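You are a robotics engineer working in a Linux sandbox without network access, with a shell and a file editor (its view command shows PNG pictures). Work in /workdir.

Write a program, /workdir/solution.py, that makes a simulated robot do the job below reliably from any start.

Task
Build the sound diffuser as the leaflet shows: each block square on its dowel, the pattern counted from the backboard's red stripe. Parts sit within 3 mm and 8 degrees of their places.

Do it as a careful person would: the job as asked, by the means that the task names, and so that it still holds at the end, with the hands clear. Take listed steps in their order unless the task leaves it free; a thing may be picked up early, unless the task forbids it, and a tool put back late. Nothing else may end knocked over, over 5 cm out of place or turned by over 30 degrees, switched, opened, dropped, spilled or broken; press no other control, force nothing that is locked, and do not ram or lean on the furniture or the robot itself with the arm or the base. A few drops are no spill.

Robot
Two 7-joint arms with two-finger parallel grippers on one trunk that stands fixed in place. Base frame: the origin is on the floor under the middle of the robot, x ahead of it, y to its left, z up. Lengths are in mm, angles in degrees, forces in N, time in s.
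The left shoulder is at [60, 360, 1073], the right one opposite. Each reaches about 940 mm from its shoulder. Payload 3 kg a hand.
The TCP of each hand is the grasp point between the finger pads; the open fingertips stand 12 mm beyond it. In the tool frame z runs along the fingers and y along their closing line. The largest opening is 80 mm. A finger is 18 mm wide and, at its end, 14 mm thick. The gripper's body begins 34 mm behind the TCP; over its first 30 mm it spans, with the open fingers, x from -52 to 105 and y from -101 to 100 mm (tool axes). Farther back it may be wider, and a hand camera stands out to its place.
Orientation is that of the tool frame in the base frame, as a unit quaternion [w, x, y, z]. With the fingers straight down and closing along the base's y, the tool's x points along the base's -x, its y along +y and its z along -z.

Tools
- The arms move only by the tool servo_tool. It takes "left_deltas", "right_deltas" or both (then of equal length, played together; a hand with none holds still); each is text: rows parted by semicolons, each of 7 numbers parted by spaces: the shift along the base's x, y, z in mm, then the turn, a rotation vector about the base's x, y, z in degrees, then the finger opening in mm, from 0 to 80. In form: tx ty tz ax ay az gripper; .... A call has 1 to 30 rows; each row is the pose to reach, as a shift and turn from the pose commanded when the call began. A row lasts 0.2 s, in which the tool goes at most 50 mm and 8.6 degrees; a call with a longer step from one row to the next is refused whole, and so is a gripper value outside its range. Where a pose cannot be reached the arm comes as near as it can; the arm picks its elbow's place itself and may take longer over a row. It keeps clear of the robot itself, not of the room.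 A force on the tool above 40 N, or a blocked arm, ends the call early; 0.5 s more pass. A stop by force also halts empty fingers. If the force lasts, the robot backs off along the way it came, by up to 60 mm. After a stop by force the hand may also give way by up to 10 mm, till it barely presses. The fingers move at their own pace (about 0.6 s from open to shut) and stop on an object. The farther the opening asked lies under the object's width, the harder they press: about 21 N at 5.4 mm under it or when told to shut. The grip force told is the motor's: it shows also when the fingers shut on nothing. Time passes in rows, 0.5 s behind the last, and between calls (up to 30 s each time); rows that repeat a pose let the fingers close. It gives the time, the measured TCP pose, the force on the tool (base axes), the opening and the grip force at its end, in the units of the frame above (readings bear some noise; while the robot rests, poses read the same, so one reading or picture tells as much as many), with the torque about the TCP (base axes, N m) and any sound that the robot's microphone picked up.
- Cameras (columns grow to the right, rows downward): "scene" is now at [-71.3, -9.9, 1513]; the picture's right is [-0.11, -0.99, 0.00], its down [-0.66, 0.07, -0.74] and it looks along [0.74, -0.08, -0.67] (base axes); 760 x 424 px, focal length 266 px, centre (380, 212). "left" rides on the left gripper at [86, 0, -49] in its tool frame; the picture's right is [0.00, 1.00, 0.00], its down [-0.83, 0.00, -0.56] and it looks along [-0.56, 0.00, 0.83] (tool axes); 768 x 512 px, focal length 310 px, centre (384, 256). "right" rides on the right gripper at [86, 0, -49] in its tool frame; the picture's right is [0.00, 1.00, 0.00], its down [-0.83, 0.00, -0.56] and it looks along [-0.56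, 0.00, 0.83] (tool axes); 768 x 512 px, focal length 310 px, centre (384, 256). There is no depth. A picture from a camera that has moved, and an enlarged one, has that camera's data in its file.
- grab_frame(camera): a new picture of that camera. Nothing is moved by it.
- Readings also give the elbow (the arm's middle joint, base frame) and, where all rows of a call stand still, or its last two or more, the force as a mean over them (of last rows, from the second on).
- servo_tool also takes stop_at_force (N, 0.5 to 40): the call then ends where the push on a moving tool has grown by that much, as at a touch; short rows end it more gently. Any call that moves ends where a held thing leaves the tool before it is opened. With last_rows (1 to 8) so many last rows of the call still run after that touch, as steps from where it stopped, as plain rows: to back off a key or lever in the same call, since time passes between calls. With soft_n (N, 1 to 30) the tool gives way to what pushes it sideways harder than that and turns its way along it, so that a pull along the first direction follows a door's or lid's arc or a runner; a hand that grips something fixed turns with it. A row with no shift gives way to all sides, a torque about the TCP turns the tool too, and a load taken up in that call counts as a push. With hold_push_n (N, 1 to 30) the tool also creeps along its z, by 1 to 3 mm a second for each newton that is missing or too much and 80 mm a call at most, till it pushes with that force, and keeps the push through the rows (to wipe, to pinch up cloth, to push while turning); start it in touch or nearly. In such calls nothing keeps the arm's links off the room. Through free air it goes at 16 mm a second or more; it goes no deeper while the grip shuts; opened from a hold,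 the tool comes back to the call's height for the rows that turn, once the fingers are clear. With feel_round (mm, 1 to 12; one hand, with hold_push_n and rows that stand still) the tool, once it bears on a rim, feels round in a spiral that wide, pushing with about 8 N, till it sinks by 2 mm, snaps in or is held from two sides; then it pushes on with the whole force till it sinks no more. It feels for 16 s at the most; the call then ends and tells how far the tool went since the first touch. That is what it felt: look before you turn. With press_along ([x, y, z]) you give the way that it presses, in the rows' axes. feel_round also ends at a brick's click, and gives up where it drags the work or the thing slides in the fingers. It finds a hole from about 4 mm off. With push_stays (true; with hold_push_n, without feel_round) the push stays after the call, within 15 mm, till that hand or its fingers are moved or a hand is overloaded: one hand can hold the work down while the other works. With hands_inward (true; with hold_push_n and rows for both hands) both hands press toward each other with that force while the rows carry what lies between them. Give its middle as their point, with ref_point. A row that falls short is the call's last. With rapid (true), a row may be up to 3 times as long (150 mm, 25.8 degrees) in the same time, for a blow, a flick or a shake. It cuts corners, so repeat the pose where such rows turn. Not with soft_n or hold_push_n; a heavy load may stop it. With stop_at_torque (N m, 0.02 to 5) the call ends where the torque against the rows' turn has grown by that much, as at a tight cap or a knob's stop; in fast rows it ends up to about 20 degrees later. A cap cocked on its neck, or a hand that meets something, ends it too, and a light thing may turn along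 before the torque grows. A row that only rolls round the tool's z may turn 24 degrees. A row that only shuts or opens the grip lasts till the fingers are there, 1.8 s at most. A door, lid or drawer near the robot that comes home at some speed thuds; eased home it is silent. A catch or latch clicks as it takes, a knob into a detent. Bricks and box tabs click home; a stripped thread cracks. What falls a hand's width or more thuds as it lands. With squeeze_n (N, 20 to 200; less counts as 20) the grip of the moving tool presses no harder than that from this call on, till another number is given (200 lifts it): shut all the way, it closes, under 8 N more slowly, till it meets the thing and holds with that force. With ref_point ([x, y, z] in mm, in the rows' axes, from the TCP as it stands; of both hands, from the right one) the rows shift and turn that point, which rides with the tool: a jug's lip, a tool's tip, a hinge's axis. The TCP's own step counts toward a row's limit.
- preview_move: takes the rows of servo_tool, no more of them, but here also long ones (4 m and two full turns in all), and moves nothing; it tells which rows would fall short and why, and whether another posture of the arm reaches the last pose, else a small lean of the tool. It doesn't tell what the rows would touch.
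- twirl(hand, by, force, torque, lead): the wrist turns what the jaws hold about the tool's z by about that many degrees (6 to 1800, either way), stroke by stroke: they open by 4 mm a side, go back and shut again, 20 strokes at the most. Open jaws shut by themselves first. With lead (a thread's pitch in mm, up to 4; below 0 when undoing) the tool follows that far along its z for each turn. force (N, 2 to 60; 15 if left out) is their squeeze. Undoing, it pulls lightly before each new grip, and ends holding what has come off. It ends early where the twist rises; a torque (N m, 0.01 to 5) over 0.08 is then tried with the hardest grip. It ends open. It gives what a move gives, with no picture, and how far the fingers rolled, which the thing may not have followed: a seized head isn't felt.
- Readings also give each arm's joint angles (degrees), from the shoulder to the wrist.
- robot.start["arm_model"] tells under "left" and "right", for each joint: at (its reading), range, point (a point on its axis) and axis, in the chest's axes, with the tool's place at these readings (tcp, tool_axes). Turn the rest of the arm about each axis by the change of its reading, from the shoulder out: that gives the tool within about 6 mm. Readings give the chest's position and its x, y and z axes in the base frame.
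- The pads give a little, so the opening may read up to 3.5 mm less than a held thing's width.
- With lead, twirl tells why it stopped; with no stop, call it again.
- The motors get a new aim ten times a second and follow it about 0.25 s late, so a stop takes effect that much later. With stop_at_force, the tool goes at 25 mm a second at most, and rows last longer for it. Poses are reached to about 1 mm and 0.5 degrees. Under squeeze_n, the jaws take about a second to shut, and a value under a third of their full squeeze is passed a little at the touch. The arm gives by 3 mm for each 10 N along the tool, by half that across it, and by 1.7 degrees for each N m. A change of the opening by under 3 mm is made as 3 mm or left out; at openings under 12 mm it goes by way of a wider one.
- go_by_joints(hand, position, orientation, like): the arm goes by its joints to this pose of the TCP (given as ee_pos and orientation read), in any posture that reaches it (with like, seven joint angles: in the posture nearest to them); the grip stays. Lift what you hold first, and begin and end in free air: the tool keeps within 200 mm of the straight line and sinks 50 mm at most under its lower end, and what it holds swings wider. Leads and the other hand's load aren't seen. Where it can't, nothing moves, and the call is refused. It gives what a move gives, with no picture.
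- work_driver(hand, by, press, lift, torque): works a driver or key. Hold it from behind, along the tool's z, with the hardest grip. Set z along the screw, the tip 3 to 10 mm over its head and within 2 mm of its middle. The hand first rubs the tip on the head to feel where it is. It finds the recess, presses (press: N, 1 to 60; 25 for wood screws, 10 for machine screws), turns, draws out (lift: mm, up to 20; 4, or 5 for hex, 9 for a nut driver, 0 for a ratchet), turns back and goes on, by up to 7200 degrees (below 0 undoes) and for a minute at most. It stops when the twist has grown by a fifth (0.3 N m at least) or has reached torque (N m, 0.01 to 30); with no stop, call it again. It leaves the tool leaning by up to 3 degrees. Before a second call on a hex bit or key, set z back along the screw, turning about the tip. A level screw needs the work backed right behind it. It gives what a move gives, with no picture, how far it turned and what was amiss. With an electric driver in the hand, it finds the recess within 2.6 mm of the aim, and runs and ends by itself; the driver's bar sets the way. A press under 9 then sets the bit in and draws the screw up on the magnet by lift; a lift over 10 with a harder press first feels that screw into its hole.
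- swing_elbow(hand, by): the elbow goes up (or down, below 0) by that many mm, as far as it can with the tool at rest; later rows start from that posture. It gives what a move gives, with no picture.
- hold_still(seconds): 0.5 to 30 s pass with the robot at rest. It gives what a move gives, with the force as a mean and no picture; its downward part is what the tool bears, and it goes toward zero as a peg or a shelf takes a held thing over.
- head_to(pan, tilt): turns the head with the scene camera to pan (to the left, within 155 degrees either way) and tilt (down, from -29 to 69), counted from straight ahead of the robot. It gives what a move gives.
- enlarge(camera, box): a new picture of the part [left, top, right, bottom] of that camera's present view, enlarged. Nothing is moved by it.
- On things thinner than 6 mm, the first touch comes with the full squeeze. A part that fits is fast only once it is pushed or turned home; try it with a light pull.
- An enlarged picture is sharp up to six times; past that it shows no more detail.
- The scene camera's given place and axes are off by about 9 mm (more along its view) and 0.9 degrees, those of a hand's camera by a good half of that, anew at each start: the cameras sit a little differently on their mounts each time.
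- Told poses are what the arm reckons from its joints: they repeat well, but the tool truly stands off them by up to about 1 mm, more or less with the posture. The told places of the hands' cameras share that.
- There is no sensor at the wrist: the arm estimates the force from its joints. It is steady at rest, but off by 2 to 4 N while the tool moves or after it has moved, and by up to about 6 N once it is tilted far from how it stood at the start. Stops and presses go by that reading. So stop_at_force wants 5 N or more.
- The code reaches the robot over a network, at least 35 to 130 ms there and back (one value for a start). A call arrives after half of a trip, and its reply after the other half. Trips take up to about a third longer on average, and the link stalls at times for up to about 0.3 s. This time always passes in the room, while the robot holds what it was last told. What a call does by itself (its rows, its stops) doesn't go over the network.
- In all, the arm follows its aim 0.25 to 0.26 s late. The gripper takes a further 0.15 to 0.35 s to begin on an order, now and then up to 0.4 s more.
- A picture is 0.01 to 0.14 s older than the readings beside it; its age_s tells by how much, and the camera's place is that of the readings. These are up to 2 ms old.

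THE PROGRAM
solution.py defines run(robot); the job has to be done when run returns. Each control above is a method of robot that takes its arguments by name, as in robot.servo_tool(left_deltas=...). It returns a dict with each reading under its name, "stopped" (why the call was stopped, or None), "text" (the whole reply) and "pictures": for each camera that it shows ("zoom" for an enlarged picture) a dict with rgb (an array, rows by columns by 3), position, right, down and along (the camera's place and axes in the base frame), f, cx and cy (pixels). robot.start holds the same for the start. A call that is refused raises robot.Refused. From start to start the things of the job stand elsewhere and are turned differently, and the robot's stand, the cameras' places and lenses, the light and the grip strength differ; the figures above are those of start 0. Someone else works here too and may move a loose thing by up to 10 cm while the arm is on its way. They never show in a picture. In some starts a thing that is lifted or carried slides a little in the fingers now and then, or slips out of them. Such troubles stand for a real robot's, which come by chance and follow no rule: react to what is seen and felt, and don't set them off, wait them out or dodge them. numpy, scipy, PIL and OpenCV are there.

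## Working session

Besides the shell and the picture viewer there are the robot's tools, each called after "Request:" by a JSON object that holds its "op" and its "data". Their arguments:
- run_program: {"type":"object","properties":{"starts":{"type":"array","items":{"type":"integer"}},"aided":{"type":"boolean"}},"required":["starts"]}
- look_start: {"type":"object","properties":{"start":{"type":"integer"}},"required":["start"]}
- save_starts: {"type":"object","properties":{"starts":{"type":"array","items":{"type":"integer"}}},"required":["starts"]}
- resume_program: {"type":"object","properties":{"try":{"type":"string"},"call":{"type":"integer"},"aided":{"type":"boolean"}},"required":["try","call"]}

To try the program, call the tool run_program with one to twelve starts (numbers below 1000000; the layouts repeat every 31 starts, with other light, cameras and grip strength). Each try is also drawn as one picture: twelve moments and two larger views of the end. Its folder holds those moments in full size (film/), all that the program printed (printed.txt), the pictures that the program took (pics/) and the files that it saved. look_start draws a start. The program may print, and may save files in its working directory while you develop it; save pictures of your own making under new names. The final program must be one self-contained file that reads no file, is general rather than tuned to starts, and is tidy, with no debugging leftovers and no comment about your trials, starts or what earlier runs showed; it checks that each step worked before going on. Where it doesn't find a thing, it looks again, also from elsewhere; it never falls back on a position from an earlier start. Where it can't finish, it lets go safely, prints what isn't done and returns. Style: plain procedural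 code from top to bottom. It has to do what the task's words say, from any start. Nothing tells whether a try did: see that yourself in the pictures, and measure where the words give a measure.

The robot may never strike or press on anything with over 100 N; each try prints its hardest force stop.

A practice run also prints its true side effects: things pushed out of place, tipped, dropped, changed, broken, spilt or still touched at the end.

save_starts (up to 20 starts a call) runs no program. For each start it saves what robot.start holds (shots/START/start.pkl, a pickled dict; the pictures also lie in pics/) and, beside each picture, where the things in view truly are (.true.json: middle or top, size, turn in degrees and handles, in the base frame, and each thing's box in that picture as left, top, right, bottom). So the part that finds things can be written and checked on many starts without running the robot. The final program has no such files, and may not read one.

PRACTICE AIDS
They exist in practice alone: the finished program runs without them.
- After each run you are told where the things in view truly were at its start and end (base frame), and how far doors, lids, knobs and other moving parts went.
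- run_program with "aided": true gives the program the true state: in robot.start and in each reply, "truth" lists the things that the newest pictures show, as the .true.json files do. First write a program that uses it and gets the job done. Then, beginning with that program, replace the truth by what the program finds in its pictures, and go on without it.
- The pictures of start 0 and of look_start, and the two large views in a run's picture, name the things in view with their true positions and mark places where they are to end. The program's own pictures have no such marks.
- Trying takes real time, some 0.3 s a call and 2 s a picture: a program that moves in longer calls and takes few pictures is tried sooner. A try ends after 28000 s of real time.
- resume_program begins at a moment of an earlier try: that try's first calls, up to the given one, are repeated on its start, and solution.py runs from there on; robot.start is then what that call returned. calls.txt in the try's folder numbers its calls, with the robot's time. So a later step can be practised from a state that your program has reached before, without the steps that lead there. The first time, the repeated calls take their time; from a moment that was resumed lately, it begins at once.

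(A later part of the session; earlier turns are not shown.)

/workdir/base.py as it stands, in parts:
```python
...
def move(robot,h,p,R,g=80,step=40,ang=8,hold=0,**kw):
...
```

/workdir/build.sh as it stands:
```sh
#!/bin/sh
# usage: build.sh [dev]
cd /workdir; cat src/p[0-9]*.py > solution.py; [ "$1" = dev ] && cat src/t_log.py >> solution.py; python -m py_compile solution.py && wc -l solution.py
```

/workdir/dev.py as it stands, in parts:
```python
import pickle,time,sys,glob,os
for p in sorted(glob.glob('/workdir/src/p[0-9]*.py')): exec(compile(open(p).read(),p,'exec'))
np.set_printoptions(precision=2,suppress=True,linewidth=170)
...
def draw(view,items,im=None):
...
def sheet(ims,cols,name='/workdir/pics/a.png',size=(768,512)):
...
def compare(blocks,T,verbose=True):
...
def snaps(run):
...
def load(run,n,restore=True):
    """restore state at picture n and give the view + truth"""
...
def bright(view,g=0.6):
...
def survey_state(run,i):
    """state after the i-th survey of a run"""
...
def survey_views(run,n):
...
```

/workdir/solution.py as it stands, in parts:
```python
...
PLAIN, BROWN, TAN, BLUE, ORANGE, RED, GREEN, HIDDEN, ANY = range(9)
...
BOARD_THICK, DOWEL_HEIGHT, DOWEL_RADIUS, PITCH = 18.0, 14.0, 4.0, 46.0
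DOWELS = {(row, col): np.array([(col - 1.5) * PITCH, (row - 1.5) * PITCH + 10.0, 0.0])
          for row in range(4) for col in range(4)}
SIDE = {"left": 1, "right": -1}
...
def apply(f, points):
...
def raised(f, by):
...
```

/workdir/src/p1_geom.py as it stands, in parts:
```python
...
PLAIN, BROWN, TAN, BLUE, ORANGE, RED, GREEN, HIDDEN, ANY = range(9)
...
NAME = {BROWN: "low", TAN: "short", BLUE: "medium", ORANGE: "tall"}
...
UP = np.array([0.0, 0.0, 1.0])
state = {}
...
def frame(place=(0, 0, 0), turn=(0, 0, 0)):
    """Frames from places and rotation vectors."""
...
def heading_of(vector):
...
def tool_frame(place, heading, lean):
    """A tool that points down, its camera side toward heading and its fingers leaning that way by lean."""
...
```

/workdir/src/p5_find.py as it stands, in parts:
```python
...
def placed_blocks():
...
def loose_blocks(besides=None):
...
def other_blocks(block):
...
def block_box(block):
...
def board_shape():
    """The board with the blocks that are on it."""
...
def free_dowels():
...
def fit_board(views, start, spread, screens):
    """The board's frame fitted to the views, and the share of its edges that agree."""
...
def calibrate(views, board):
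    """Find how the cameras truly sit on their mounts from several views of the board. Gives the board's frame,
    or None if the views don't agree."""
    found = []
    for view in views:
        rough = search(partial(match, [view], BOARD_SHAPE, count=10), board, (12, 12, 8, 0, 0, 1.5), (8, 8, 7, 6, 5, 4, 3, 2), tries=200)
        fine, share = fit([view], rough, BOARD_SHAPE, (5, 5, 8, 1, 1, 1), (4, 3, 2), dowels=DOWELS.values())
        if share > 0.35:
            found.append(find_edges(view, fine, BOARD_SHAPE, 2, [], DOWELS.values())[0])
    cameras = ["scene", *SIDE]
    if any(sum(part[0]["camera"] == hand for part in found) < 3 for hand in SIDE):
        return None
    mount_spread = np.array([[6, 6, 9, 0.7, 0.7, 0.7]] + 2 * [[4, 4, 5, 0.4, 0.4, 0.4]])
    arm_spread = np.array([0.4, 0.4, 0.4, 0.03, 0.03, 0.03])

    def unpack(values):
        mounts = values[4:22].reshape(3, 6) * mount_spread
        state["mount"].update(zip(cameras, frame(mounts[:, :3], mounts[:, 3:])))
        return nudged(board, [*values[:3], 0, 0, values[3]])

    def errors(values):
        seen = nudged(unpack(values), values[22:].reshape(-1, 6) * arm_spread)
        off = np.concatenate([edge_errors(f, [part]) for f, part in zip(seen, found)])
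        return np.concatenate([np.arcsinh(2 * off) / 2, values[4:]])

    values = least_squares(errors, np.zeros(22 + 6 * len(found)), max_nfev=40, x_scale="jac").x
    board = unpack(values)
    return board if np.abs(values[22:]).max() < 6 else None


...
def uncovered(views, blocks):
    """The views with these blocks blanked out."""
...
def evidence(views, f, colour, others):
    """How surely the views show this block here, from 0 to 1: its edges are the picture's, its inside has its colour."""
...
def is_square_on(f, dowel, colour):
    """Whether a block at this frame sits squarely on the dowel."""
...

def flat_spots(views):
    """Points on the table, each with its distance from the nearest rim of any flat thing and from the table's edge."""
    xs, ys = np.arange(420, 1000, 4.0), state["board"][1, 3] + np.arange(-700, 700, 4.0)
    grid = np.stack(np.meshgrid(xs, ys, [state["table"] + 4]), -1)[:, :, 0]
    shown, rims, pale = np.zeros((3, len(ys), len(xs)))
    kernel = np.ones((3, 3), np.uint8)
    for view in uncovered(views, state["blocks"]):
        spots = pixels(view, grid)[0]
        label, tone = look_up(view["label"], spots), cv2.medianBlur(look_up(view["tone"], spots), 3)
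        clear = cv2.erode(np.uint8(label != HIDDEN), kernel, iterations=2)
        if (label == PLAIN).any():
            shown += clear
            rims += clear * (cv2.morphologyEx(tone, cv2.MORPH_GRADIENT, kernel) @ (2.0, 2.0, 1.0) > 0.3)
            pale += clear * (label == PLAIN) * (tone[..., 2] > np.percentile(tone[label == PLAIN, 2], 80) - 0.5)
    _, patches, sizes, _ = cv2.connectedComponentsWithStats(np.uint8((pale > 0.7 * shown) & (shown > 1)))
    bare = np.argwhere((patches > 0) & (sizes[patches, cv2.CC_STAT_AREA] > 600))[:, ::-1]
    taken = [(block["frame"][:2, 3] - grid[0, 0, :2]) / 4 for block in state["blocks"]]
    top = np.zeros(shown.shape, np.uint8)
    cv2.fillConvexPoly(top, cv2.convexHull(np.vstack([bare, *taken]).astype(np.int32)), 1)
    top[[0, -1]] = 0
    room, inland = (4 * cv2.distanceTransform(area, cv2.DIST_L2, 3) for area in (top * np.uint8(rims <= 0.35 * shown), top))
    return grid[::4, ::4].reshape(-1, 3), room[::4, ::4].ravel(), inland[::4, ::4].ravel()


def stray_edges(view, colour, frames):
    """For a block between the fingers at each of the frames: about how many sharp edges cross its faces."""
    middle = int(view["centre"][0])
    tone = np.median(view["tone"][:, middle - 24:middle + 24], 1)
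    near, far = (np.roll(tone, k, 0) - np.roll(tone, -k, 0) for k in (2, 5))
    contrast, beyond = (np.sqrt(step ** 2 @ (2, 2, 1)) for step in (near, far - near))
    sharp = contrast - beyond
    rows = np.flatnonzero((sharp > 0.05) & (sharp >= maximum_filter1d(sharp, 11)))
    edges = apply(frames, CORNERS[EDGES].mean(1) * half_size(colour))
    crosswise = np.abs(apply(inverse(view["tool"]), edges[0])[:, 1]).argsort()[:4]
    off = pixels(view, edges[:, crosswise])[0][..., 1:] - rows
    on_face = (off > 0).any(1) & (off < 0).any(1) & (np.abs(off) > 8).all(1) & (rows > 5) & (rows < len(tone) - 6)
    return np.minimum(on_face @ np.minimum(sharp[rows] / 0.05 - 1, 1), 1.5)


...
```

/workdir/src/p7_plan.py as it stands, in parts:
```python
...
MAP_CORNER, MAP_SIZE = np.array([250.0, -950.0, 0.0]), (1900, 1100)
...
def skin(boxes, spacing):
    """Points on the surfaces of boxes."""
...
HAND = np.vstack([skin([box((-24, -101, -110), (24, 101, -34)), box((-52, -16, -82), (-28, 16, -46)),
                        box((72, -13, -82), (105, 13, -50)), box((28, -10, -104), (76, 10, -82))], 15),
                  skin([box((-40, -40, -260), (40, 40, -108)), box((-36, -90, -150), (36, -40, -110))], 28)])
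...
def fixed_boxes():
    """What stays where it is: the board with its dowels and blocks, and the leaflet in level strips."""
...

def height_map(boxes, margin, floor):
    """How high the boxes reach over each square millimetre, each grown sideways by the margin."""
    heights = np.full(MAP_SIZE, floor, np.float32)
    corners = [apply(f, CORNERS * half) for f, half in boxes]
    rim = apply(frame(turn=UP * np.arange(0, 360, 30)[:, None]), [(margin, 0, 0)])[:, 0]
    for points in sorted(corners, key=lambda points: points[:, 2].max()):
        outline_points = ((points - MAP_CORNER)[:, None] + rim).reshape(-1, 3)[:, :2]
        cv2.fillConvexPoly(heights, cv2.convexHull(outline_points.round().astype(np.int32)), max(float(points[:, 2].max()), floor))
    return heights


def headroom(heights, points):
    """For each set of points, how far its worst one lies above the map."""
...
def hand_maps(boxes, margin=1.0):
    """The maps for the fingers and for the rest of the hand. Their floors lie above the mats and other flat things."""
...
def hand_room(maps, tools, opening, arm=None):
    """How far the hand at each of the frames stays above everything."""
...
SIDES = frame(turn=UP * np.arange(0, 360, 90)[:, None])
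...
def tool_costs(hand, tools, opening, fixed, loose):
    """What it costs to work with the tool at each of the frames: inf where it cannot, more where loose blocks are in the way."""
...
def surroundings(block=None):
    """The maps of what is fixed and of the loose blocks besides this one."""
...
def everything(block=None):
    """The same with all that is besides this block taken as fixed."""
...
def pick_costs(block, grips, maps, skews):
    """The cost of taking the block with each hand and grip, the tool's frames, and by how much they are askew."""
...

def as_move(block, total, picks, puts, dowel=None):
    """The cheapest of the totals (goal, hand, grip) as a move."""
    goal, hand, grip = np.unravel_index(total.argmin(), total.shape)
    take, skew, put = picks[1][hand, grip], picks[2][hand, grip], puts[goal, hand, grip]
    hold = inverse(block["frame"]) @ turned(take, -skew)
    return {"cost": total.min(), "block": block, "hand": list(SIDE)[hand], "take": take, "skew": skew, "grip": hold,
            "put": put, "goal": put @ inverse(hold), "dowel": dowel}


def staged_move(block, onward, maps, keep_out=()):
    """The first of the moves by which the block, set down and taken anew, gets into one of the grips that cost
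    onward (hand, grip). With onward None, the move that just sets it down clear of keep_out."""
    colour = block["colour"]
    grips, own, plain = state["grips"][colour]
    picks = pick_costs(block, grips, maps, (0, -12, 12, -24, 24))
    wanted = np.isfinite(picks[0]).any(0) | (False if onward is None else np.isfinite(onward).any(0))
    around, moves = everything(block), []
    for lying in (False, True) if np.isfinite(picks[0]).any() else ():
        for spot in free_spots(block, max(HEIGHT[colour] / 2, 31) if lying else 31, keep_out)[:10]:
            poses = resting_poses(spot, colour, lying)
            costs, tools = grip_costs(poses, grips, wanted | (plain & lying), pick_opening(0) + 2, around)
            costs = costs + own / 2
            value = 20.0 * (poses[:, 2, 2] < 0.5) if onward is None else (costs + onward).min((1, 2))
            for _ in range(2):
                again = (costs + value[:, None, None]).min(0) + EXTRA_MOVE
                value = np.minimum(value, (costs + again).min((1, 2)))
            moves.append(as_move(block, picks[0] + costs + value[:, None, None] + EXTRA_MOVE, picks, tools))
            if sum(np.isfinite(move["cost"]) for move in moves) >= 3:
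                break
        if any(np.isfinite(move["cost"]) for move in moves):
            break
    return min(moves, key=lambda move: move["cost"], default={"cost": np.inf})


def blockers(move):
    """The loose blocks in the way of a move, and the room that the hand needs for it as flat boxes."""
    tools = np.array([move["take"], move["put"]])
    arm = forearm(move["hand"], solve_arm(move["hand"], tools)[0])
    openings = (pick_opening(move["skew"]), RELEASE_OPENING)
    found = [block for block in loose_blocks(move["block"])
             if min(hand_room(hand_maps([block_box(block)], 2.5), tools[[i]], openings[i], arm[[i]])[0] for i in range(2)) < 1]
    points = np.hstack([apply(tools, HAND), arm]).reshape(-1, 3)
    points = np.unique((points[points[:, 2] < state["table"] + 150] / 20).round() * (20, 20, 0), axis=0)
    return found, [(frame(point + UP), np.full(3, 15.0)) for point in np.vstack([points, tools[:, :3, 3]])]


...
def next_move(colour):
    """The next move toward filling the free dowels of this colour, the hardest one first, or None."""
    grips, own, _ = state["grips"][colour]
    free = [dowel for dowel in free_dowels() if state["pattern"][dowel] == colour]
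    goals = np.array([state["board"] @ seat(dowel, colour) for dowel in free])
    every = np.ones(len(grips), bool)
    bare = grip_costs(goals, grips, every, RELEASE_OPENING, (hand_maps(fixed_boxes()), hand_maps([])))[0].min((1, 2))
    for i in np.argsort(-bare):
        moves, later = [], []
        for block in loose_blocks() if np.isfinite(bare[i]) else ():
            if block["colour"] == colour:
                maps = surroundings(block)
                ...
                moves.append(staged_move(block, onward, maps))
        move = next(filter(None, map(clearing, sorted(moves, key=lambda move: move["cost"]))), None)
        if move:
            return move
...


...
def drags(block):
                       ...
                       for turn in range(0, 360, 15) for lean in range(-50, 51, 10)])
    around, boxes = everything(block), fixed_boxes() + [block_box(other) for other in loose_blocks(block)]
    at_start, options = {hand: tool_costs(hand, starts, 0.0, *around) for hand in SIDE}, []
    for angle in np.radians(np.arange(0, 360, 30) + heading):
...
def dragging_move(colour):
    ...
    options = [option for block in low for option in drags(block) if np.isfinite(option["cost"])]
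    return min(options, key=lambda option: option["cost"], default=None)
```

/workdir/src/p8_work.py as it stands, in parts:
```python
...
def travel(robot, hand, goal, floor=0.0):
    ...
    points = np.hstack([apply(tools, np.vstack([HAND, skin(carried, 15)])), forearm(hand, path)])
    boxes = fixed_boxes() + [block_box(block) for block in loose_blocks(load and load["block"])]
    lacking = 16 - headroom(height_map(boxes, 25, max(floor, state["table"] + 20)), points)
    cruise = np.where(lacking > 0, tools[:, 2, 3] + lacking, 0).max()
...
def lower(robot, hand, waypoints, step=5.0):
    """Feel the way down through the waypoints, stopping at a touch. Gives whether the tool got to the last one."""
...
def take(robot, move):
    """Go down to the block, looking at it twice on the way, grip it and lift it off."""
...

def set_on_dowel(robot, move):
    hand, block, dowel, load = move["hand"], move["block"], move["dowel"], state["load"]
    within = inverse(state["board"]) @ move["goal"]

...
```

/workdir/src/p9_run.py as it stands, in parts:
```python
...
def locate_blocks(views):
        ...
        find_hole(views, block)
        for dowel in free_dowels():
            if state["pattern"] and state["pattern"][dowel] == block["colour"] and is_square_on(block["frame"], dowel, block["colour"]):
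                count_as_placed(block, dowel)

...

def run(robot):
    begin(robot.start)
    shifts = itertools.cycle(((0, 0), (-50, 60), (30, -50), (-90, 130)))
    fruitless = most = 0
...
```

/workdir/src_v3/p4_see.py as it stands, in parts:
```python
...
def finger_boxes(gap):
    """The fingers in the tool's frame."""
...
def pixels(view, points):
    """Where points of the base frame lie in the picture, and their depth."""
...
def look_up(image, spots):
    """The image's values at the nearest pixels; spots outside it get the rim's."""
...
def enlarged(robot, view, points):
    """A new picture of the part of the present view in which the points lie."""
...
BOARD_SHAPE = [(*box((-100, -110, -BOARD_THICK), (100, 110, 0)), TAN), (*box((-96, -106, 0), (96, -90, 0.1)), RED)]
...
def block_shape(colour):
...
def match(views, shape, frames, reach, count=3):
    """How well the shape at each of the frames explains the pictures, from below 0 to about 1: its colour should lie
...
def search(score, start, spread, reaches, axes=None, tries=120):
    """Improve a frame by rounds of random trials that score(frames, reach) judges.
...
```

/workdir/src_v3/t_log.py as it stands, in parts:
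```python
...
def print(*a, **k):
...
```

```bash
cd /workdir; export OMP_NUM_THREADS=1 OPENBLAS_NUM_THREADS=1; python summ.py 019_start198 019_start202 019_start201 019_start203 019_start217 | cut -c1-250; cat > t1.py <<'E'
from dev import *
run='019_start198'
n=survey_state(run,-1); st=dict(state)
print([(NAME[b['colour']],b['frame'][:3,3].round(),b['frame'][:3,2].round(2),round(b['sure'],1)) for b in loose_blocks()],state['leaflet'][:3,3],heading_of(state['leaflet'][:3,0]))
V=survey_views(run,n)
ims=[draw(v,[(*block_box(b),(0,255,0)) for b in loose_blocks()],bright(v,0.7)) for v in (V[1],V[-2])]
run='019_start202'
n=survey_state(run,0); V=survey_views(run,n)
ims+=[draw(v,[(*block_box(b),(0,255,0)) for b in loose_blocks()],bright(v,0.7)) for v in (V[8],V[-1])]
T=snaps(run)[n]['truth']; 
for k in range(n-13,n+1):
    if len(snaps(run)[k]['truth'])>len(T): T=snaps(run)[k]['truth']
compare(state['blocks'],T,False)
sheet(ims,2)
E
python t1.py
```

```text
== 019_start198 14 moves 3 presses
  30 med r (859,-426)>[ 660 -549 784 ] 31/37 sk-24 z0.4>1.0: h18(0.91 -5,2,-4° e1)
  45 low r (593,137)>(3, 3) 29/30: P(0.6,1.2,12) F(-0.7,0.5,0)
  92 low r (704,-365)>(1, 1) 30/30: P(-0.1,0.2,12) F(-0.6,-0.5,0)
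  234 med r (660,-549)>(3, 2) 37/37: SOUND244 !244 the right arm was stopped: stopped in row 21 (right hand): the held th [survey 16/8]
  314 med l (778,290)>(0, 3) 7/7: !333 turning None !333 no medium block can be brought to its dowel [survey 16/11] !364 turning None !364 no medium block can be brought to its dowel [survey 16/11] !393 turning None !393 no medium block can be brough
== 019_start202 24 moves 5 presses
   [survey 15/0] !30 only 15 blocks are in sight
  168 sho l (724,449)>(3, 1) 15/15: SOUND176 !176 the left arm was stopped: stopped in row 7 (left hand): the held thing [survey 15/4] !206 only 15 blocks are in sight [survey 16/4]
  316 med l (846,324)>(3, 2) 22/22: !325 the left arm was stopped: stopped in row 4 (left hand): the held thing [survey 15/8] !355 only 15 blocks are in sight [survey 16/8]
  385 med l (845,325)>(3, 2) 22/22: !392 the left arm was stopped: stopped in row 3 (left hand): the held thing [survey 16/8]
  442 med r (781,-212)>(2, 1) 22/22: SOUND452 !452 the right arm was stopped: stopped in row 6 (right hand): the held thi [survey 16/9]
  540 med r (884,-372)>[ 660 -368 769 ] 27/15 sk24 z0.2>0.0: h195(0.91 -4,-2,-5° e2)
== 019_start201 20 moves 7 presses
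  68 sho r (641,-224)>[ 660 -449 771 ] 0/0: L71(1,-0,15) !71 the hand did not get down to the short block [survey 16/1]
  156 low l (875,196)>(1, 1) 22/22: P(0.6,1.2,12) F(0.1,1.0,-0)
  196 sho r (585,-142)>(3, 1) 14/14: P(0.6,0.0,12) F(-0.8,-0.5,1)
== 019_start203 18 moves 4 presses
  78 low l (943,450)>[676 426 761 ] 45/45 sk-12: h27(0.83 4,2,4° e2)
  93 low l (582,-126)>(3, 3) 37/37: h30(0.71 -11,8,-3° e3) P(-0.5,0.3,10) F(-1.2,-0.3,-2)
  165 low r (696,-286)>(1, 1) 7/7: !172 INJECT (1, 1)
  242 sho l (661,-102)>(2, 2) 22/22: P(-0.2,0.2,13) F(-0.8,0.5,1)
  329 med r (661,-550)>(0, 3) 15/15: P(0.1,1.3,12) F(-0.3,2.0,0)
  352 med r (724,-373)>(2, 1) 22/22: L365(1,0,12) miss L369(0,0,12) miss L373(0,0,12) miss L377(1,1,12) miss !378 the medium block does not go onto its dowel UNSEATED [survey 16/9] !418 turning None !418 no low block can be brought to its dowel [surv
== 019_start217 13 moves 4 presses
  46 low r (612,-10)>(3, 3) 30/29: !56 INJECT (3, 3) P(0.1,0.5,12) F(-0.9,1.4,-1)
  262 med r (597,137)>(3, 2) 29/29: L278(-1,1,12) miss L282(0,1,12) miss L286(0,2,12) miss L290(0,1,12) miss !291 the medium block does not go onto its dowel UNSEATED [survey 16/7] !331 turning None !331 no low block can be brought to its dowel [surv
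[('tall', array([774., 212., 802.]), array([-0., -0.,  1.]), np.float64(48.5)), ('tall', array([730., 509., 793.]), array([-0., -0.,  1.]), np.float64(15.9)), ('tall', array([ 685., -134.,  793.]), array([-0.,  0.,  1.]), np.float64(46.5)), ('tall', array([ 785., -331.,  802.]), array([-0.,  0.,  1.]), np.float64(29.4)), ('medium', array([963., -77., 762.]), array([0.92, 0.4 , 0.  ]), np.float64(38.6))] [986.98   6.51 745.23] -74.23317237506573
BAD short [588.0, 124.0, 767.0] [-0.5 -1.5  3.1] tilt 0.0 0 dyaw 0.5
BAD short [704.0, 349.0, 776.0] [ 0.2 -1.2  3.3] tilt 0.0 0 dyaw -0.3
BAD short [604.0, -122.0, 767.0] [ 37.3 -85.2  12.3] tilt 0.0 0 dyaw 36.9
BAD short [642.0, -206.0, 776.0] [-0.7 -1.2  3.3] tilt 0.0 0 dyaw -0.1
BAD tall  [782.0, 271.0, 801.0] [-0.1 -1.5  3. ] tilt 0.0 0 dyaw 0.1
BAD tall  [622.0, 484.0, 792.0] [ 0.7 -0.2  3.7] tilt 0.0 0 dyaw -0.7
BAD tall  [782.0, -289.0, 801.0] [-1.2 -1.5  3.5] tilt 0.0 0 dyaw 0.2
```

View /workdir/pics/a.png

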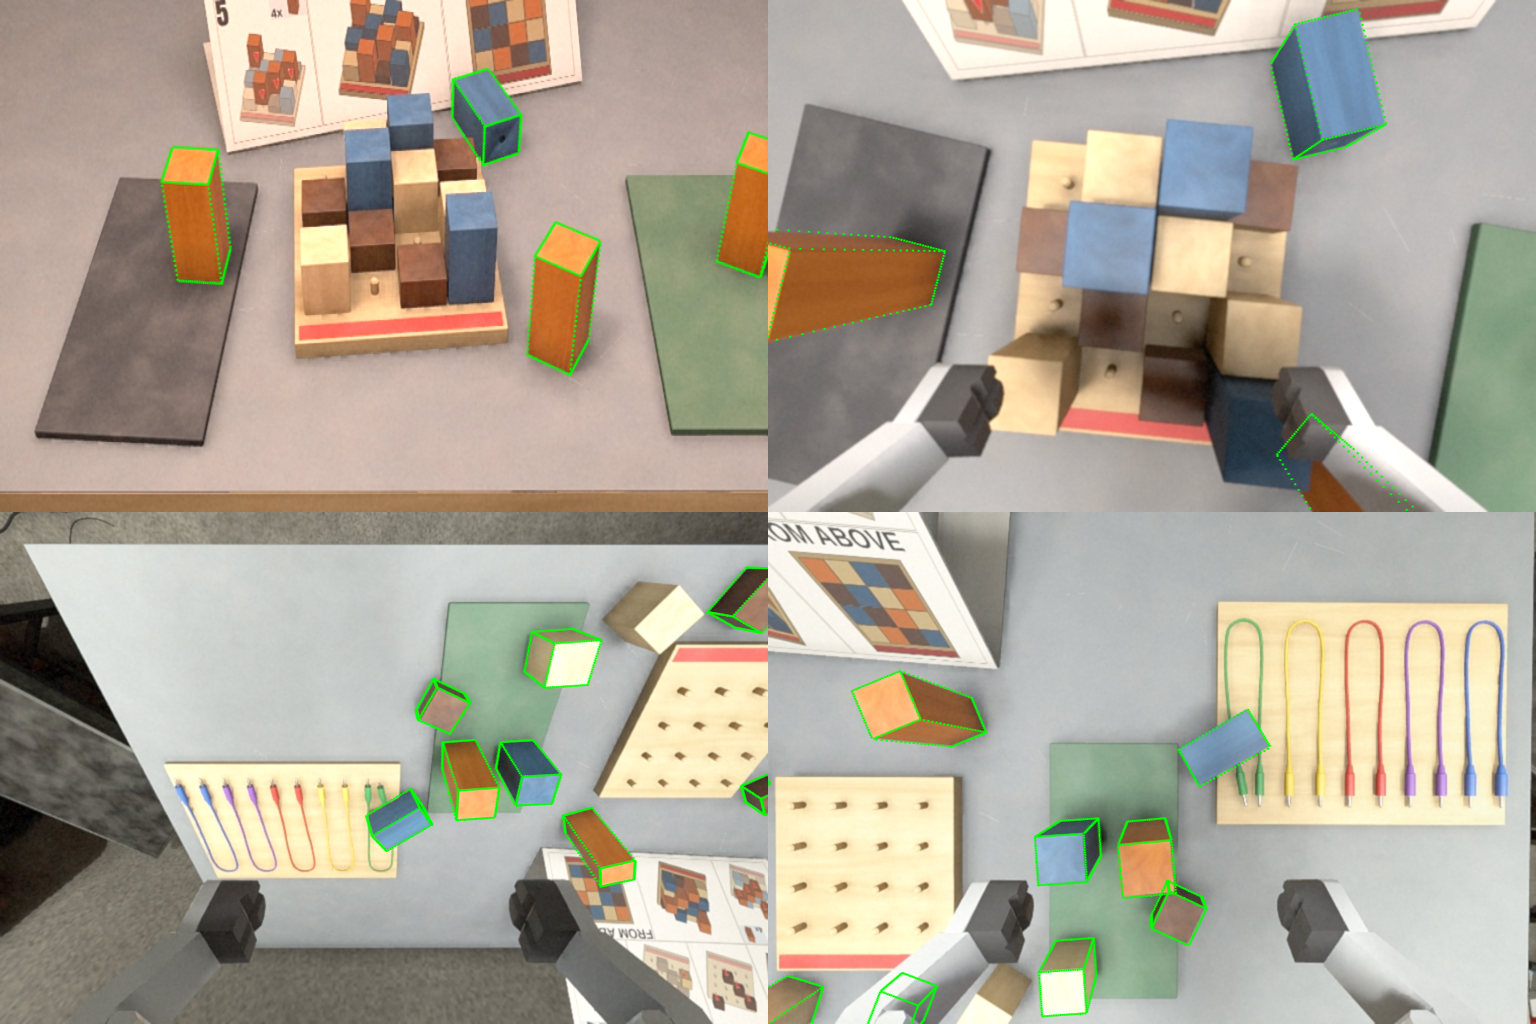

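```bash
cd /workdir; export OMP_NUM_THREADS=1 OPENBLAS_NUM_THREADS=1; cat > t1.py <<'E'
from dev import *
run='019_start198'
for i in (1,2):
    n=survey_state(run,i); b=[b for b in loose_blocks() if b['frame'][0,3]>950][0]; f,half=block_box(b); print(n,len(placed_blocks()),f[:3,3],f[:3,2])
    grips=state['grips'][BLUE][0]
    empty=(hand_maps([]),hand_maps([]))
    for nm,maps in (('all',surroundings(b)),('empty',empty)):
        print(nm,'pick',pick_costs(b,grips,maps,(0,-12,12,-24,24))[0].min(1))
        for along in (0,-15,-28):
            top=f[:3,3]+UP*27+along*f[:3,2]
            P=[(h,l,r) for h in range(0,360,10) for l in range(-65,66,5) for r in (0,)]
            starts=np.array([tool_frame(top,h,l)@frame((9*np.sign(l),0,-12)) for h,l,r in P])
            c=tool_costs('right',starts,0.0,*maps); print('   drag at',along,c.min(),P[c.argmin()],np.isfinite(c).sum())
E
python t1.py
```

```text
78 8 [962.8  -77.74 762.45] [0.92 0.4  0.  ]
all pick [inf inf]
   drag at 0 inf (0, -65, 0) 0
   drag at -15 inf (0, -65, 0) 0
   drag at -28 inf (0, -65, 0) 0
empty pick [inf inf]
   drag at 0 inf (0, -65, 0) 0
   drag at -15 inf (0, -65, 0) 0
   drag at -28 inf (0, -65, 0) 0
108 11 [963.28 -77.69 762.33] [0.92 0.4  0.  ]
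all pick [inf inf]
   drag at 0 inf (0, -65, 0) 0
   drag at -15 inf (0, -65, 0) 0
   drag at -28 inf (0, -65, 0) 0
empty pick [inf inf]
   drag at 0 inf (0, -65, 0) 0
   drag at -15 inf (0, -65, 0) 0
   drag at -28 inf (0, -65, 0) 0
```

```bash
cd /workdir; awk 'length>124 {print FILENAME":"FNR": "$0}' src/p*.py; ./build.sh; python -m pyflakes solution.py 2>&1 | head; python - <<'E'
import ast,re
s=open('/workdir/solution.py').read(); t=ast.parse(s)
names=[n.name for n in t.body if isinstance(n,(ast.FunctionDef,ast.ClassDef))]+[x.id for n in t.body if isinstance(n,ast.Assign) for g in n.targets for x in ast.walk(g) if isinstance(x,ast.Name)]
print('unused',[n for n in names if len(re.findall(r'\b%s\b'%n,s))<2])
print('no doc',[n.name for n in t.body if isinstance(n,ast.FunctionDef) and not ast.get_docstring(n)])
E
```

```text
src/p4_see.py:48:     index = np.clip(spots[..., 1] + 0.5, 0, high - 1).astype(int) * wide + np.clip(spots[..., 0] + 0.5, 0, wide - 1).astype(int)
src/p4_see.py:222:     profile = sum(cv2.remap(view["sharp"], np.float32(lines + k * along), None, cv2.INTER_CUBIC) for k in (-1.5, 0, 1.5)) / 3
src/p5_find.py:39:     seeds = np.unique((seeds[(seeds[:, 0] > 300) & (seeds[:, 0] < 1100) & (np.abs(seeds[:, 1]) < 700)] / 12).round(), axis=0) * 12
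src/p5_find.py:44:     marks = [((x, -98, 0), RED) for x in range(-90, 91, 12)] + [(DOWELS[dowel] + (10, 10, 0), TAN) for dowel in free_dowels()]
src/p5_find.py:49:     best = search(partial(match, views, board_shape(), count=8), frames[votes.argmax()], (10, 10, 4, 0, 0, 4), (8, 8, 7, 6, 5, 4, 3))
src/p5_find.py:63:         rough = search(partial(match, [view], BOARD_SHAPE, count=10), board, (12, 12, 8, 0, 0, 1.5), (8, 8, 7, 6, 5, 4, 3, 2), tries=200)
src/p5_find.py:139:         if depth > 30 and (np.abs(spot - np.array(view["label"].shape[::-1]) / 2) < np.array(view["label"].shape[::-1]) / 2 + 10).all():
src/p5_find.py:228:         scores = match(uncovered(views, blocks), block_shape(colour), frames, 6, count=2) - 0.15 * (np.abs(lowest - 10) > 18)
src/p5_find.py:346:     penalty = 0.15 * look_up(foreign & (view["tone"][..., 2] > 3.3), inside).sum(1) + 0.5 * stray_edges(view, colour, frames)
src/p5_find.py:358:         changes = random.normal(size=(8000, 6)) * spread * (1, 0.3, 1.3, 0.6, 2, 0.6) * random.choice((0.5, 1, 2), (8000, 1))
src/p6_leaflet.py:29:         paper, other, red = (pixels(view, apply(frames, points))[0] for points in (rims + to_paper, rims - to_paper, stripe))
src/p6_leaflet.py:41:     frames = (frame(np.array(places)[:, None], UP * np.arange(-120, -59, 4)[:, None]) @ frame(turn=(60, 0, 0))).reshape(-1, 4, 4)
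src/p7_plan.py:40:     boxes += [(state["board"] @ frame(foot), np.array([DOWEL_RADIUS - 1, DOWEL_RADIUS - 1, DOWEL_HEIGHT])) for foot in DOWELS.values()]
src/p7_plan.py:53:         cv2.fillConvexPoly(heights, cv2.convexHull(outline_points.round().astype(np.int32)), max(float(points[:, 2].max()), floor))
src/p7_plan.py:69:     room = np.minimum(headroom(maps[0], apply(tools, skin(finger_boxes(opening), 8))), headroom(maps[1], apply(tools, HAND)) - 2)
src/p7_plan.py:96:     """What it costs to hold the tool at these frames and to lift it from there (inf if out of reach), and the joint angles."""
src/p7_plan.py:111:     """What it costs to work with the tool at each of the frames: inf where it cannot, more where loose blocks are in the way."""
src/p7_plan.py:131:         costs[i][:, wanted] = tool_costs(hand, tools[:, wanted].reshape(-1, 4, 4), opening, *maps).reshape(len(poses), -1, 4)
src/p7_plan.py:149:     taken = height_map(fixed_boxes() + [block_box(other) for other in loose_blocks(block)] + list(keep_out), radius + 14, 0.0)
src/p7_plan.py:224:              if min(hand_room(hand_maps([block_box(block)], 2.5), tools[[i]], openings[i], arm[[i]])[0] for i in range(2)) < 1]
src/p7_plan.py:238:         asides = sorted((staged_move(block, None, maps(block), corridor) for block in found), key=lambda aside: aside["cost"])
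src/p7_plan.py:300:         if gaps[1:].min() > np.clip(gaps[0], -4, 4) and gaps[0] > -6 and inland[np.linalg.norm(spots - path[-1, :3, 3], axis=1).argmin()] > 60:
src/p7_plan.py:301:             ease = pick_costs(dict(block, frame=path[-1]), state["grips"][block["colour"]][0], around, (0, -24, 24))[0].min()
src/p7_plan.py:305:                 options.append({"cost": cost, "block": block, "hand": hand, "start": starts[costs.argmin()], "change": change})
src/p8_work.py:233:     if lower(robot, hand, [raised(start, 35), raised(start, 15)]) and not lower(robot, hand, [raised(start, -12)], step=3.0):
src/p9_run.py:20:     parts = [((520, 1000), band, (0, 120)) for band in ((-640, -150), (-250, 250), (150, 640))] + [((940, 1170), (-380, 380), (0, 290))]
src/p9_run.py:21:     return [enlarged(robot, whole, np.array(list(itertools.product(*part))) + (0, middle, state["table"])) for part in parts]
src/p9_run.py:45:             board, share = max((board, share), fit_board(views, rough, (5, 5, 3, 0.01, 0.01, 2), []), key=lambda pair: pair[1])
src/p9_run.py:57:     known = [block for block in loose_blocks() if evidence(views, block["frame"], block["colour"], other_blocks(block)) > 0.6]
src/p9_run.py:62:             if state["pattern"] and state["pattern"][dowel] == block["colour"] and is_square_on(block["frame"], dowel, block["colour"]):
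src/p9_run.py:101:                  arms={hand: {key: np.array(value, float) for key, value in start["arm_model"][hand].items()} for hand in SIDE},
1619 solution.py
python3.13: No module named pyflakes
unused ['run']
no doc ['inverse', 'apply', 'raised', 'turned', 'heading_of', 'shoulder_of', 'set_opening', 'camera_frame', 'paint_box', 'told_frame', 'grab', 'half_size', 'block_shape', 'placed_blocks', 'loose_blocks', 'other_blocks', 'block_box', 'free_dowels', 'set_board', 'count_as_placed', 'pick_opening', 'move_or_fail', 'has_arrived', 'is_holding', 'set_on_dowel', 'make_way_for', 'carry_out', 'park_both', 'begin', 'run']
```

```bash
cd /workdir; cat > /tmp/tidy.py <<'E'
def sub(p,*pairs):
    p='/workdir/src/'+p; s=open(p).read()
    for a,b in pairs:
        assert s.count(a)==1,(p,a,s.count(a)); s=s.replace(a,b)
    open(p,'w').write(s)
sub('p4_see.py',
('''    index = np.clip(spots[..., 1] + 0.5, 0, high - 1).astype(int) * wide + np.clip(spots[..., 0] + 0.5, 0, wide - 1).astype(int)
    return image.reshape(high * wide, *image.shape[2:]).take(index, axis=0)
''','''    row = np.clip(spots[..., 1] + 0.5, 0, high - 1).astype(int)
    column = np.clip(spots[..., 0] + 0.5, 0, wide - 1).astype(int)
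    return image.reshape(high * wide, *image.shape[2:]).take(row * wide + column, axis=0)
'''),
('''    profile = sum(cv2.remap(view["sharp"], np.float32(lines + k * along), None, cv2.INTER_CUBIC) for k in (-1.5, 0, 1.5)) / 3
''','''    profile = sum(cv2.remap(view["sharp"], np.float32(lines + k * along), None, cv2.INTER_CUBIC)
                  for k in (-1.5, 0, 1.5)) / 3
'''))
sub('p5_find.py',
('''    seeds = np.unique((seeds[(seeds[:, 0] > 300) & (seeds[:, 0] < 1100) & (np.abs(seeds[:, 1]) < 700)] / 12).round(), axis=0) * 12
''','''    seeds = seeds[(seeds[:, 0] > 300) & (seeds[:, 0] < 1100) & (np.abs(seeds[:, 1]) < 700)]
    seeds = np.unique((seeds / 12).round(), axis=0) * 12
'''),
('''    marks = [((x, -98, 0), RED) for x in range(-90, 91, 12)] + [(DOWELS[dowel] + (10, 10, 0), TAN) for dowel in free_dowels()]
''','''    marks = [((x, -98, 0), RED) for x in range(-90, 91, 12)]
    marks += [(DOWELS[dowel] + (10, 10, 0), TAN) for dowel in free_dowels()]
'''),
('''    best = search(partial(match, views, board_shape(), count=8), frames[votes.argmax()], (10, 10, 4, 0, 0, 4), (8, 8, 7, 6, 5, 4, 3))
''','''    score = partial(match, views, board_shape(), count=8)
    best = search(score, frames[votes.argmax()], (10, 10, 4, 0, 0, 4), (8, 8, 7, 6, 5, 4, 3))
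'''),
('''        rough = search(partial(match, [view], BOARD_SHAPE, count=10), board, (12, 12, 8, 0, 0, 1.5), (8, 8, 7, 6, 5, 4, 3, 2), tries=200)
''','''        score = partial(match, [view], BOARD_SHAPE, count=10)
        rough = search(score, board, (12, 12, 8, 0, 0, 1.5), (8, 8, 7, 6, 5, 4, 3, 2), tries=200)
'''),
('''        if depth > 30 and (np.abs(spot - np.array(view["label"].shape[::-1]) / 2) < np.array(view["label"].shape[::-1]) / 2 + 10).all():
''','''        if depth > 30 and (spot > -10).all() and (spot < np.array(view["label"].shape[::-1]) + 10).all():
'''),
('''        scores = match(uncovered(views, blocks), block_shape(colour), frames, 6, count=2) - 0.15 * (np.abs(lowest - 10) > 18)
''','''        scores = match(uncovered(views, blocks), block_shape(colour), frames, 6, count=2)
        scores -= 0.15 * (np.abs(lowest - 10) > 18)
'''),
('''    penalty = 0.15 * look_up(foreign & (view["tone"][..., 2] > 3.3), inside).sum(1) + 0.5 * stray_edges(view, colour, frames)
''','''    penalty = 0.15 * look_up(foreign & (view["tone"][..., 2] > 3.3), inside).sum(1)
    penalty += 0.5 * stray_edges(view, colour, frames)
'''),
('''        changes = random.normal(size=(8000, 6)) * spread * (1, 0.3, 1.3, 0.6, 2, 0.6) * random.choice((0.5, 1, 2), (8000, 1))
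''','''        changes = random.normal(size=(8000, 6)) * spread * (1, 0.3, 1.3, 0.6, 2, 0.6)
        changes *= random.choice((0.5, 1, 2), (8000, 1))
'''),
('''def flat_spots(views):''','''# ---------------------------------------------------------------- finding room on the table

def flat_spots(views):'''),
('''def stray_edges(view''','''# ---------------------------------------------------------------- seeing how a block sits in the fingers

def stray_edges(view'''))
sub('p6_leaflet.py',
('''        paper, other, red = (pixels(view, apply(frames, points))[0] for points in (rims + to_paper, rims - to_paper, stripe))
''','''        paper, other, red = (pixels(view, apply(frames, points))[0]
                             for points in (rims + to_paper, rims - to_paper, stripe))
'''),
('''    frames = (frame(np.array(places)[:, None], UP * np.arange(-120, -59, 4)[:, None]) @ frame(turn=(60, 0, 0))).reshape(-1, 4, 4)
''','''    frames = frame(np.array(places)[:, None], UP * np.arange(-120, -59, 4)[:, None]) @ frame(turn=(60, 0, 0))
    frames = frames.reshape(-1, 4, 4)
'''))
sub('p7_plan.py',
('''    boxes += [(state["board"] @ frame(foot), np.array([DOWEL_RADIUS - 1, DOWEL_RADIUS - 1, DOWEL_HEIGHT])) for foot in DOWELS.values()]
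''','''    dowel_half = np.array([DOWEL_RADIUS - 1, DOWEL_RADIUS - 1, DOWEL_HEIGHT])
    boxes += [(state["board"] @ frame(foot), dowel_half) for foot in DOWELS.values()]
'''),
('''        outline_points = ((points - MAP_CORNER)[:, None] + rim).reshape(-1, 3)[:, :2]
        cv2.fillConvexPoly(heights, cv2.convexHull(outline_points.round().astype(np.int32)), max(float(points[:, 2].max()), floor))
''','''        grown = ((points - MAP_CORNER)[:, None] + rim).reshape(-1, 3)[:, :2].round().astype(np.int32)
        cv2.fillConvexPoly(heights, cv2.convexHull(grown), max(float(points[:, 2].max()), floor))
'''),
('''    room = np.minimum(headroom(maps[0], apply(tools, skin(finger_boxes(opening), 8))), headroom(maps[1], apply(tools, HAND)) - 2)
''','''    fingers = skin(finger_boxes(opening), 8)
    room = np.minimum(headroom(maps[0], apply(tools, fingers)), headroom(maps[1], apply(tools, HAND)) - 2)
'''),
('''"""What it costs to hold the tool at these frames and to lift it from there (inf if out of reach), and the joint angles."""''',
 '''"""What it costs to hold the tool at these frames and lift it from there (inf if out of reach), and the joint angles."""'''),
('''"""What it costs to work with the tool at each of the frames: inf where it cannot, more where loose blocks are in the way."""''',
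 '''"""What it costs to work with the tool at each frame: inf where it cannot, more where loose blocks are in the way."""'''),
('''        costs[i][:, wanted] = tool_costs(hand, tools[:, wanted].reshape(-1, 4, 4), opening, *maps).reshape(len(poses), -1, 4)
''','''        in_a_row = tool_costs(hand, tools[:, wanted].reshape(-1, 4, 4), opening, *maps)
        costs[i][:, wanted] = in_a_row.reshape(len(poses), -1, len(SIDES))
'''),
('''def height_map(boxes''','''def all_boxes(besides):
    """The boxes of what is fixed and of the loose blocks besides this one."""
    return fixed_boxes() + [block_box(block) for block in loose_blocks(besides)]


def height_map(boxes'''),
('''height_map(fixed_boxes() + [block_box(other) for other in loose_blocks(block)] + list(keep_out), radius + 14, 0.0)''',
 '''height_map(all_boxes(block) + list(keep_out), radius + 14, 0.0)'''),
('''    found = [block for block in loose_blocks(move["block"])
             if min(hand_room(hand_maps([block_box(block)], 2.5), tools[[i]], openings[i], arm[[i]])[0] for i in range(2)) < 1]
''','''    found = []
    for block in loose_blocks(move["block"]):
        maps = hand_maps([block_box(block)], 2.5)
        if min(hand_room(maps, tools[[i]], openings[i], arm[[i]])[0] for i in range(2)) < 1:
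            found.append(block)
'''),
('''        asides = sorted((staged_move(block, None, maps(block), corridor) for block in found), key=lambda aside: aside["cost"])
''','''        asides = sorted((staged_move(block, None, maps(block), corridor) for block in found), key=cost_of)
'''),
('''def as_move(block''','''def cost_of(move):
    return move["cost"]


def as_move(block'''),
('''min(moves, key=lambda move: move["cost"], default''','''min(moves, key=cost_of, default'''),
('''sorted(moves, key=lambda move: move["cost"])''','''sorted(moves, key=cost_of)'''),
('''min(options, key=lambda option: option["cost"], default=None)''','''min(options, key=cost_of, default=None)'''),
('''    around, boxes = everything(block), fixed_boxes() + [block_box(other) for other in loose_blocks(block)]
''','''    around, boxes, grips = everything(block), all_boxes(block), state["grips"][block["colour"]][0]
'''),
('''        if gaps[1:].min() > np.clip(gaps[0], -4, 4) and gaps[0] > -6 and inland[np.linalg.norm(spots - path[-1, :3, 3], axis=1).argmin()] > 60:
            ease = pick_costs(dict(block, frame=path[-1]), state["grips"][block["colour"]][0], around, (0, -24, 24))[0].min()
''','''        is_free = gaps[0] > -6 and gaps[1:].min() > np.clip(gaps[0], -4, 4)
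        if is_free and inland[np.linalg.norm(spots - path[-1, :3, 3], axis=1).argmin()] > 60:
            ease = pick_costs(dict(block, frame=path[-1]), grips, around, (0, -24, 24))[0].min()
'''),
('''                options.append({"cost": cost, "block": block, "hand": hand, "start": starts[costs.argmin()], "change": change})
''','''                start = starts[costs.argmin()]
                options.append({"cost": cost, "block": block, "hand": hand, "start": start, "change": change})
'''))
sub('p8_work.py',
('''    boxes = fixed_boxes() + [block_box(block) for block in loose_blocks(load and load["block"])]
''','''    boxes = all_boxes(load and load["block"])
'''),
('''    if lower(robot, hand, [raised(start, 35), raised(start, 15)]) and not lower(robot, hand, [raised(start, -12)], step=3.0):
''','''    is_over_it = lower(robot, hand, [raised(start, 35), raised(start, 15)])
    if is_over_it and not lower(robot, hand, [raised(start, -12)], step=3.0):
'''),
('''def set_on_dowel(robot, move):
''','''def set_on_dowel(robot, move):
    """Bring the held block over its dowel, aim it by the hand's camera, seat it, let go and look at the result."""
'''))
sub('p9_run.py',
('''    parts = [((520, 1000), band, (0, 120)) for band in ((-640, -150), (-250, 250), (150, 640))] + [((940, 1170), (-380, 380), (0, 290))]
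    return [enlarged(robot, whole, np.array(list(itertools.product(*part))) + (0, middle, state["table"])) for part in parts]
''','''    parts = [((520, 1000), band, (0, 120)) for band in ((-640, -150), (-250, 250), (150, 640))]
    parts.append(((940, 1170), (-380, 380), (0, 290)))
    return [enlarged(robot, whole, np.add(list(itertools.product(*part)), (0, middle, state["table"]))) for part in parts]
'''),
('''            board, share = max((board, share), fit_board(views, rough, (5, 5, 3, 0.01, 0.01, 2), []), key=lambda pair: pair[1])
''','''            anew = fit_board(views, rough, (5, 5, 3, 0.01, 0.01, 2), [])
            board, share = max((board, share), anew, key=lambda pair: pair[1])
'''),
('''    known = [block for block in loose_blocks() if evidence(views, block["frame"], block["colour"], other_blocks(block)) > 0.6]
''','''    known = [block for block in loose_blocks()
             if evidence(views, block["frame"], block["colour"], other_blocks(block)) > 0.6]
'''),
('''        for dowel in free_dowels():
            if state["pattern"] and state["pattern"][dowel] == block["colour"] and is_square_on(block["frame"], dowel, block["colour"]):
''','''        for dowel in free_dowels() if state["pattern"] else ():
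            if state["pattern"][dowel] == block["colour"] and is_square_on(block["frame"], dowel, block["colour"]):
'''),
('''                 arms={hand: {key: np.array(value, float) for key, value in start["arm_model"][hand].items()} for hand in SIDE},
''','''                 arms={hand: {key: np.array(value, float) for key, value in start["arm_model"][hand].items()}
                       for hand in SIDE},
'''),
('''def run(robot):
''','''def run(robot):
    """Look the table over and build; after any trouble look again, from elsewhere, for as long as it helps."""
'''))
E
python /tmp/tidy.py && ./build.sh && awk 'length>124 {print FNR": "$0}' solution.py; grep -n -i "truth\|debug\|start [0-9]\|open(" solution.py; grep -n -B3 -A1 "^# -----" solution.py | head -60; export OMP_NUM_THREADS=1 OPENBLAS_NUM_THREADS=1; python t_drag.py | head -6
```

```text
1658 solution.py
34-SETBACKS = (Trouble, ValueError, cv2.error)
35-
36-
37:# ---------------------------------------------------------------- frames
38-
--
87-    return frame(place, UP * heading) @ frame(turn=(0, -lean, 0)) @ frame(turn=(180, 0, 0))
88-
89-
90:# ---------------------------------------------------------------- the arms' kinematics
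91-
--
158-    joints[:, 6] = (joints[:, 6] - middle + 180) % 360 - 180 + middle
159-    return converge(hand, tools, joints, 10)
160-
161:# ---------------------------------------------------------------- moving
162-
--
206-    return glide(robot, hand, [state["aim"][hand]], rest=2)
207-
208-
209:# ---------------------------------------------------------------- pictures
210-
--
306-    return make_view(view["camera"], robot.enlarge(camera=view["camera"], box=part)["pictures"]["zoom"])
307-
308-
309:# ---------------------------------------------------------------- fitting boxes to pictures
310-# A shape is a list of pieces (frame within the shape, half sizes, colour).
--
468-    return best, (np.abs(edge_errors(best, found)) < 1.5).sum() / (sought + 5)
469-
470-
471:# ---------------------------------------------------------------- finding the board and calibrating the cameras on it
472-
--
558-    return board if np.abs(values[22:]).max() < 6 else None
559-
560-
561:# ---------------------------------------------------------------- finding the blocks
562-
--
766-        block.update(dowel=None, frame=best)
767-
768-
769:# ---------------------------------------------------------------- finding room on the table
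770-
--
792-    return grid[::4, ::4].reshape(-1, 3), room[::4, ::4].ravel(), inland[::4, ::4].ravel()
793-
794-
795:# ---------------------------------------------------------------- seeing how a block sits in the fingers
796-
--
845-            break
846-    return best
847-
848:# ---------------------------------------------------------------- reading the leaflet
849-# The leaflet's frame lies in the middle of its lower edge, with x to the reader's right and y up the sheet.
--
017_start181 216 [('tall', array([ 908., -284.,  768.]))] board [764.19  33.19 758.74] 0.837202041947723
   [ 908. -284.  768.] 77 right [-66.  -2.] lean 30.0 x [-0.83 -0.25 -0.5 ]
   [ 908. -284.  768.] 83 right [-58.  31.] lean 30.0 x [-0.83 -0.25 -0.5 ]
   [ 908. -284.  768.] 109 right [-56. -35.] lean 30.0 x [-0.83 -0.25 -0.5 ]
   [ 908. -284.  768.] 113 right [-35.  56.] lean 30.0 x [-0.83 -0.25 -0.5 ]
0.8734946250915527
```

```bash
cd /workdir; for f in src/p[2-9]*.py; do python - "$f" <<'E'
import sys
p=sys.argv[1]; s=open(p).read(); open(p,'w').write('\n\n'+s.strip('\n')+'\n')
E
done; python - <<'E'
p='/workdir/src/p1_geom.py'; s=open(p).read(); open(p,'w').write(s.rstrip('\n')+'\n')
E
./build.sh; grep -c "" solution.py; ls runs/019_start195 runs/019_start195/film | head -40; cp solution.py solution_clean_v4.py
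```

```text
1663 solution.py
1663
runs/019_start195:
calls.txt
film
film.png
log.txt
pics
printed.txt
snaps.pkl
solution.py

runs/019_start195/film:
00_0s.png
01_24s.png
02_81s.png
03_104s.png
04_140s.png
05_187s.png
06_272s.png
07_338s.png
08_423s.png
09_524s.png
10_721s.png
11_805s.png
```

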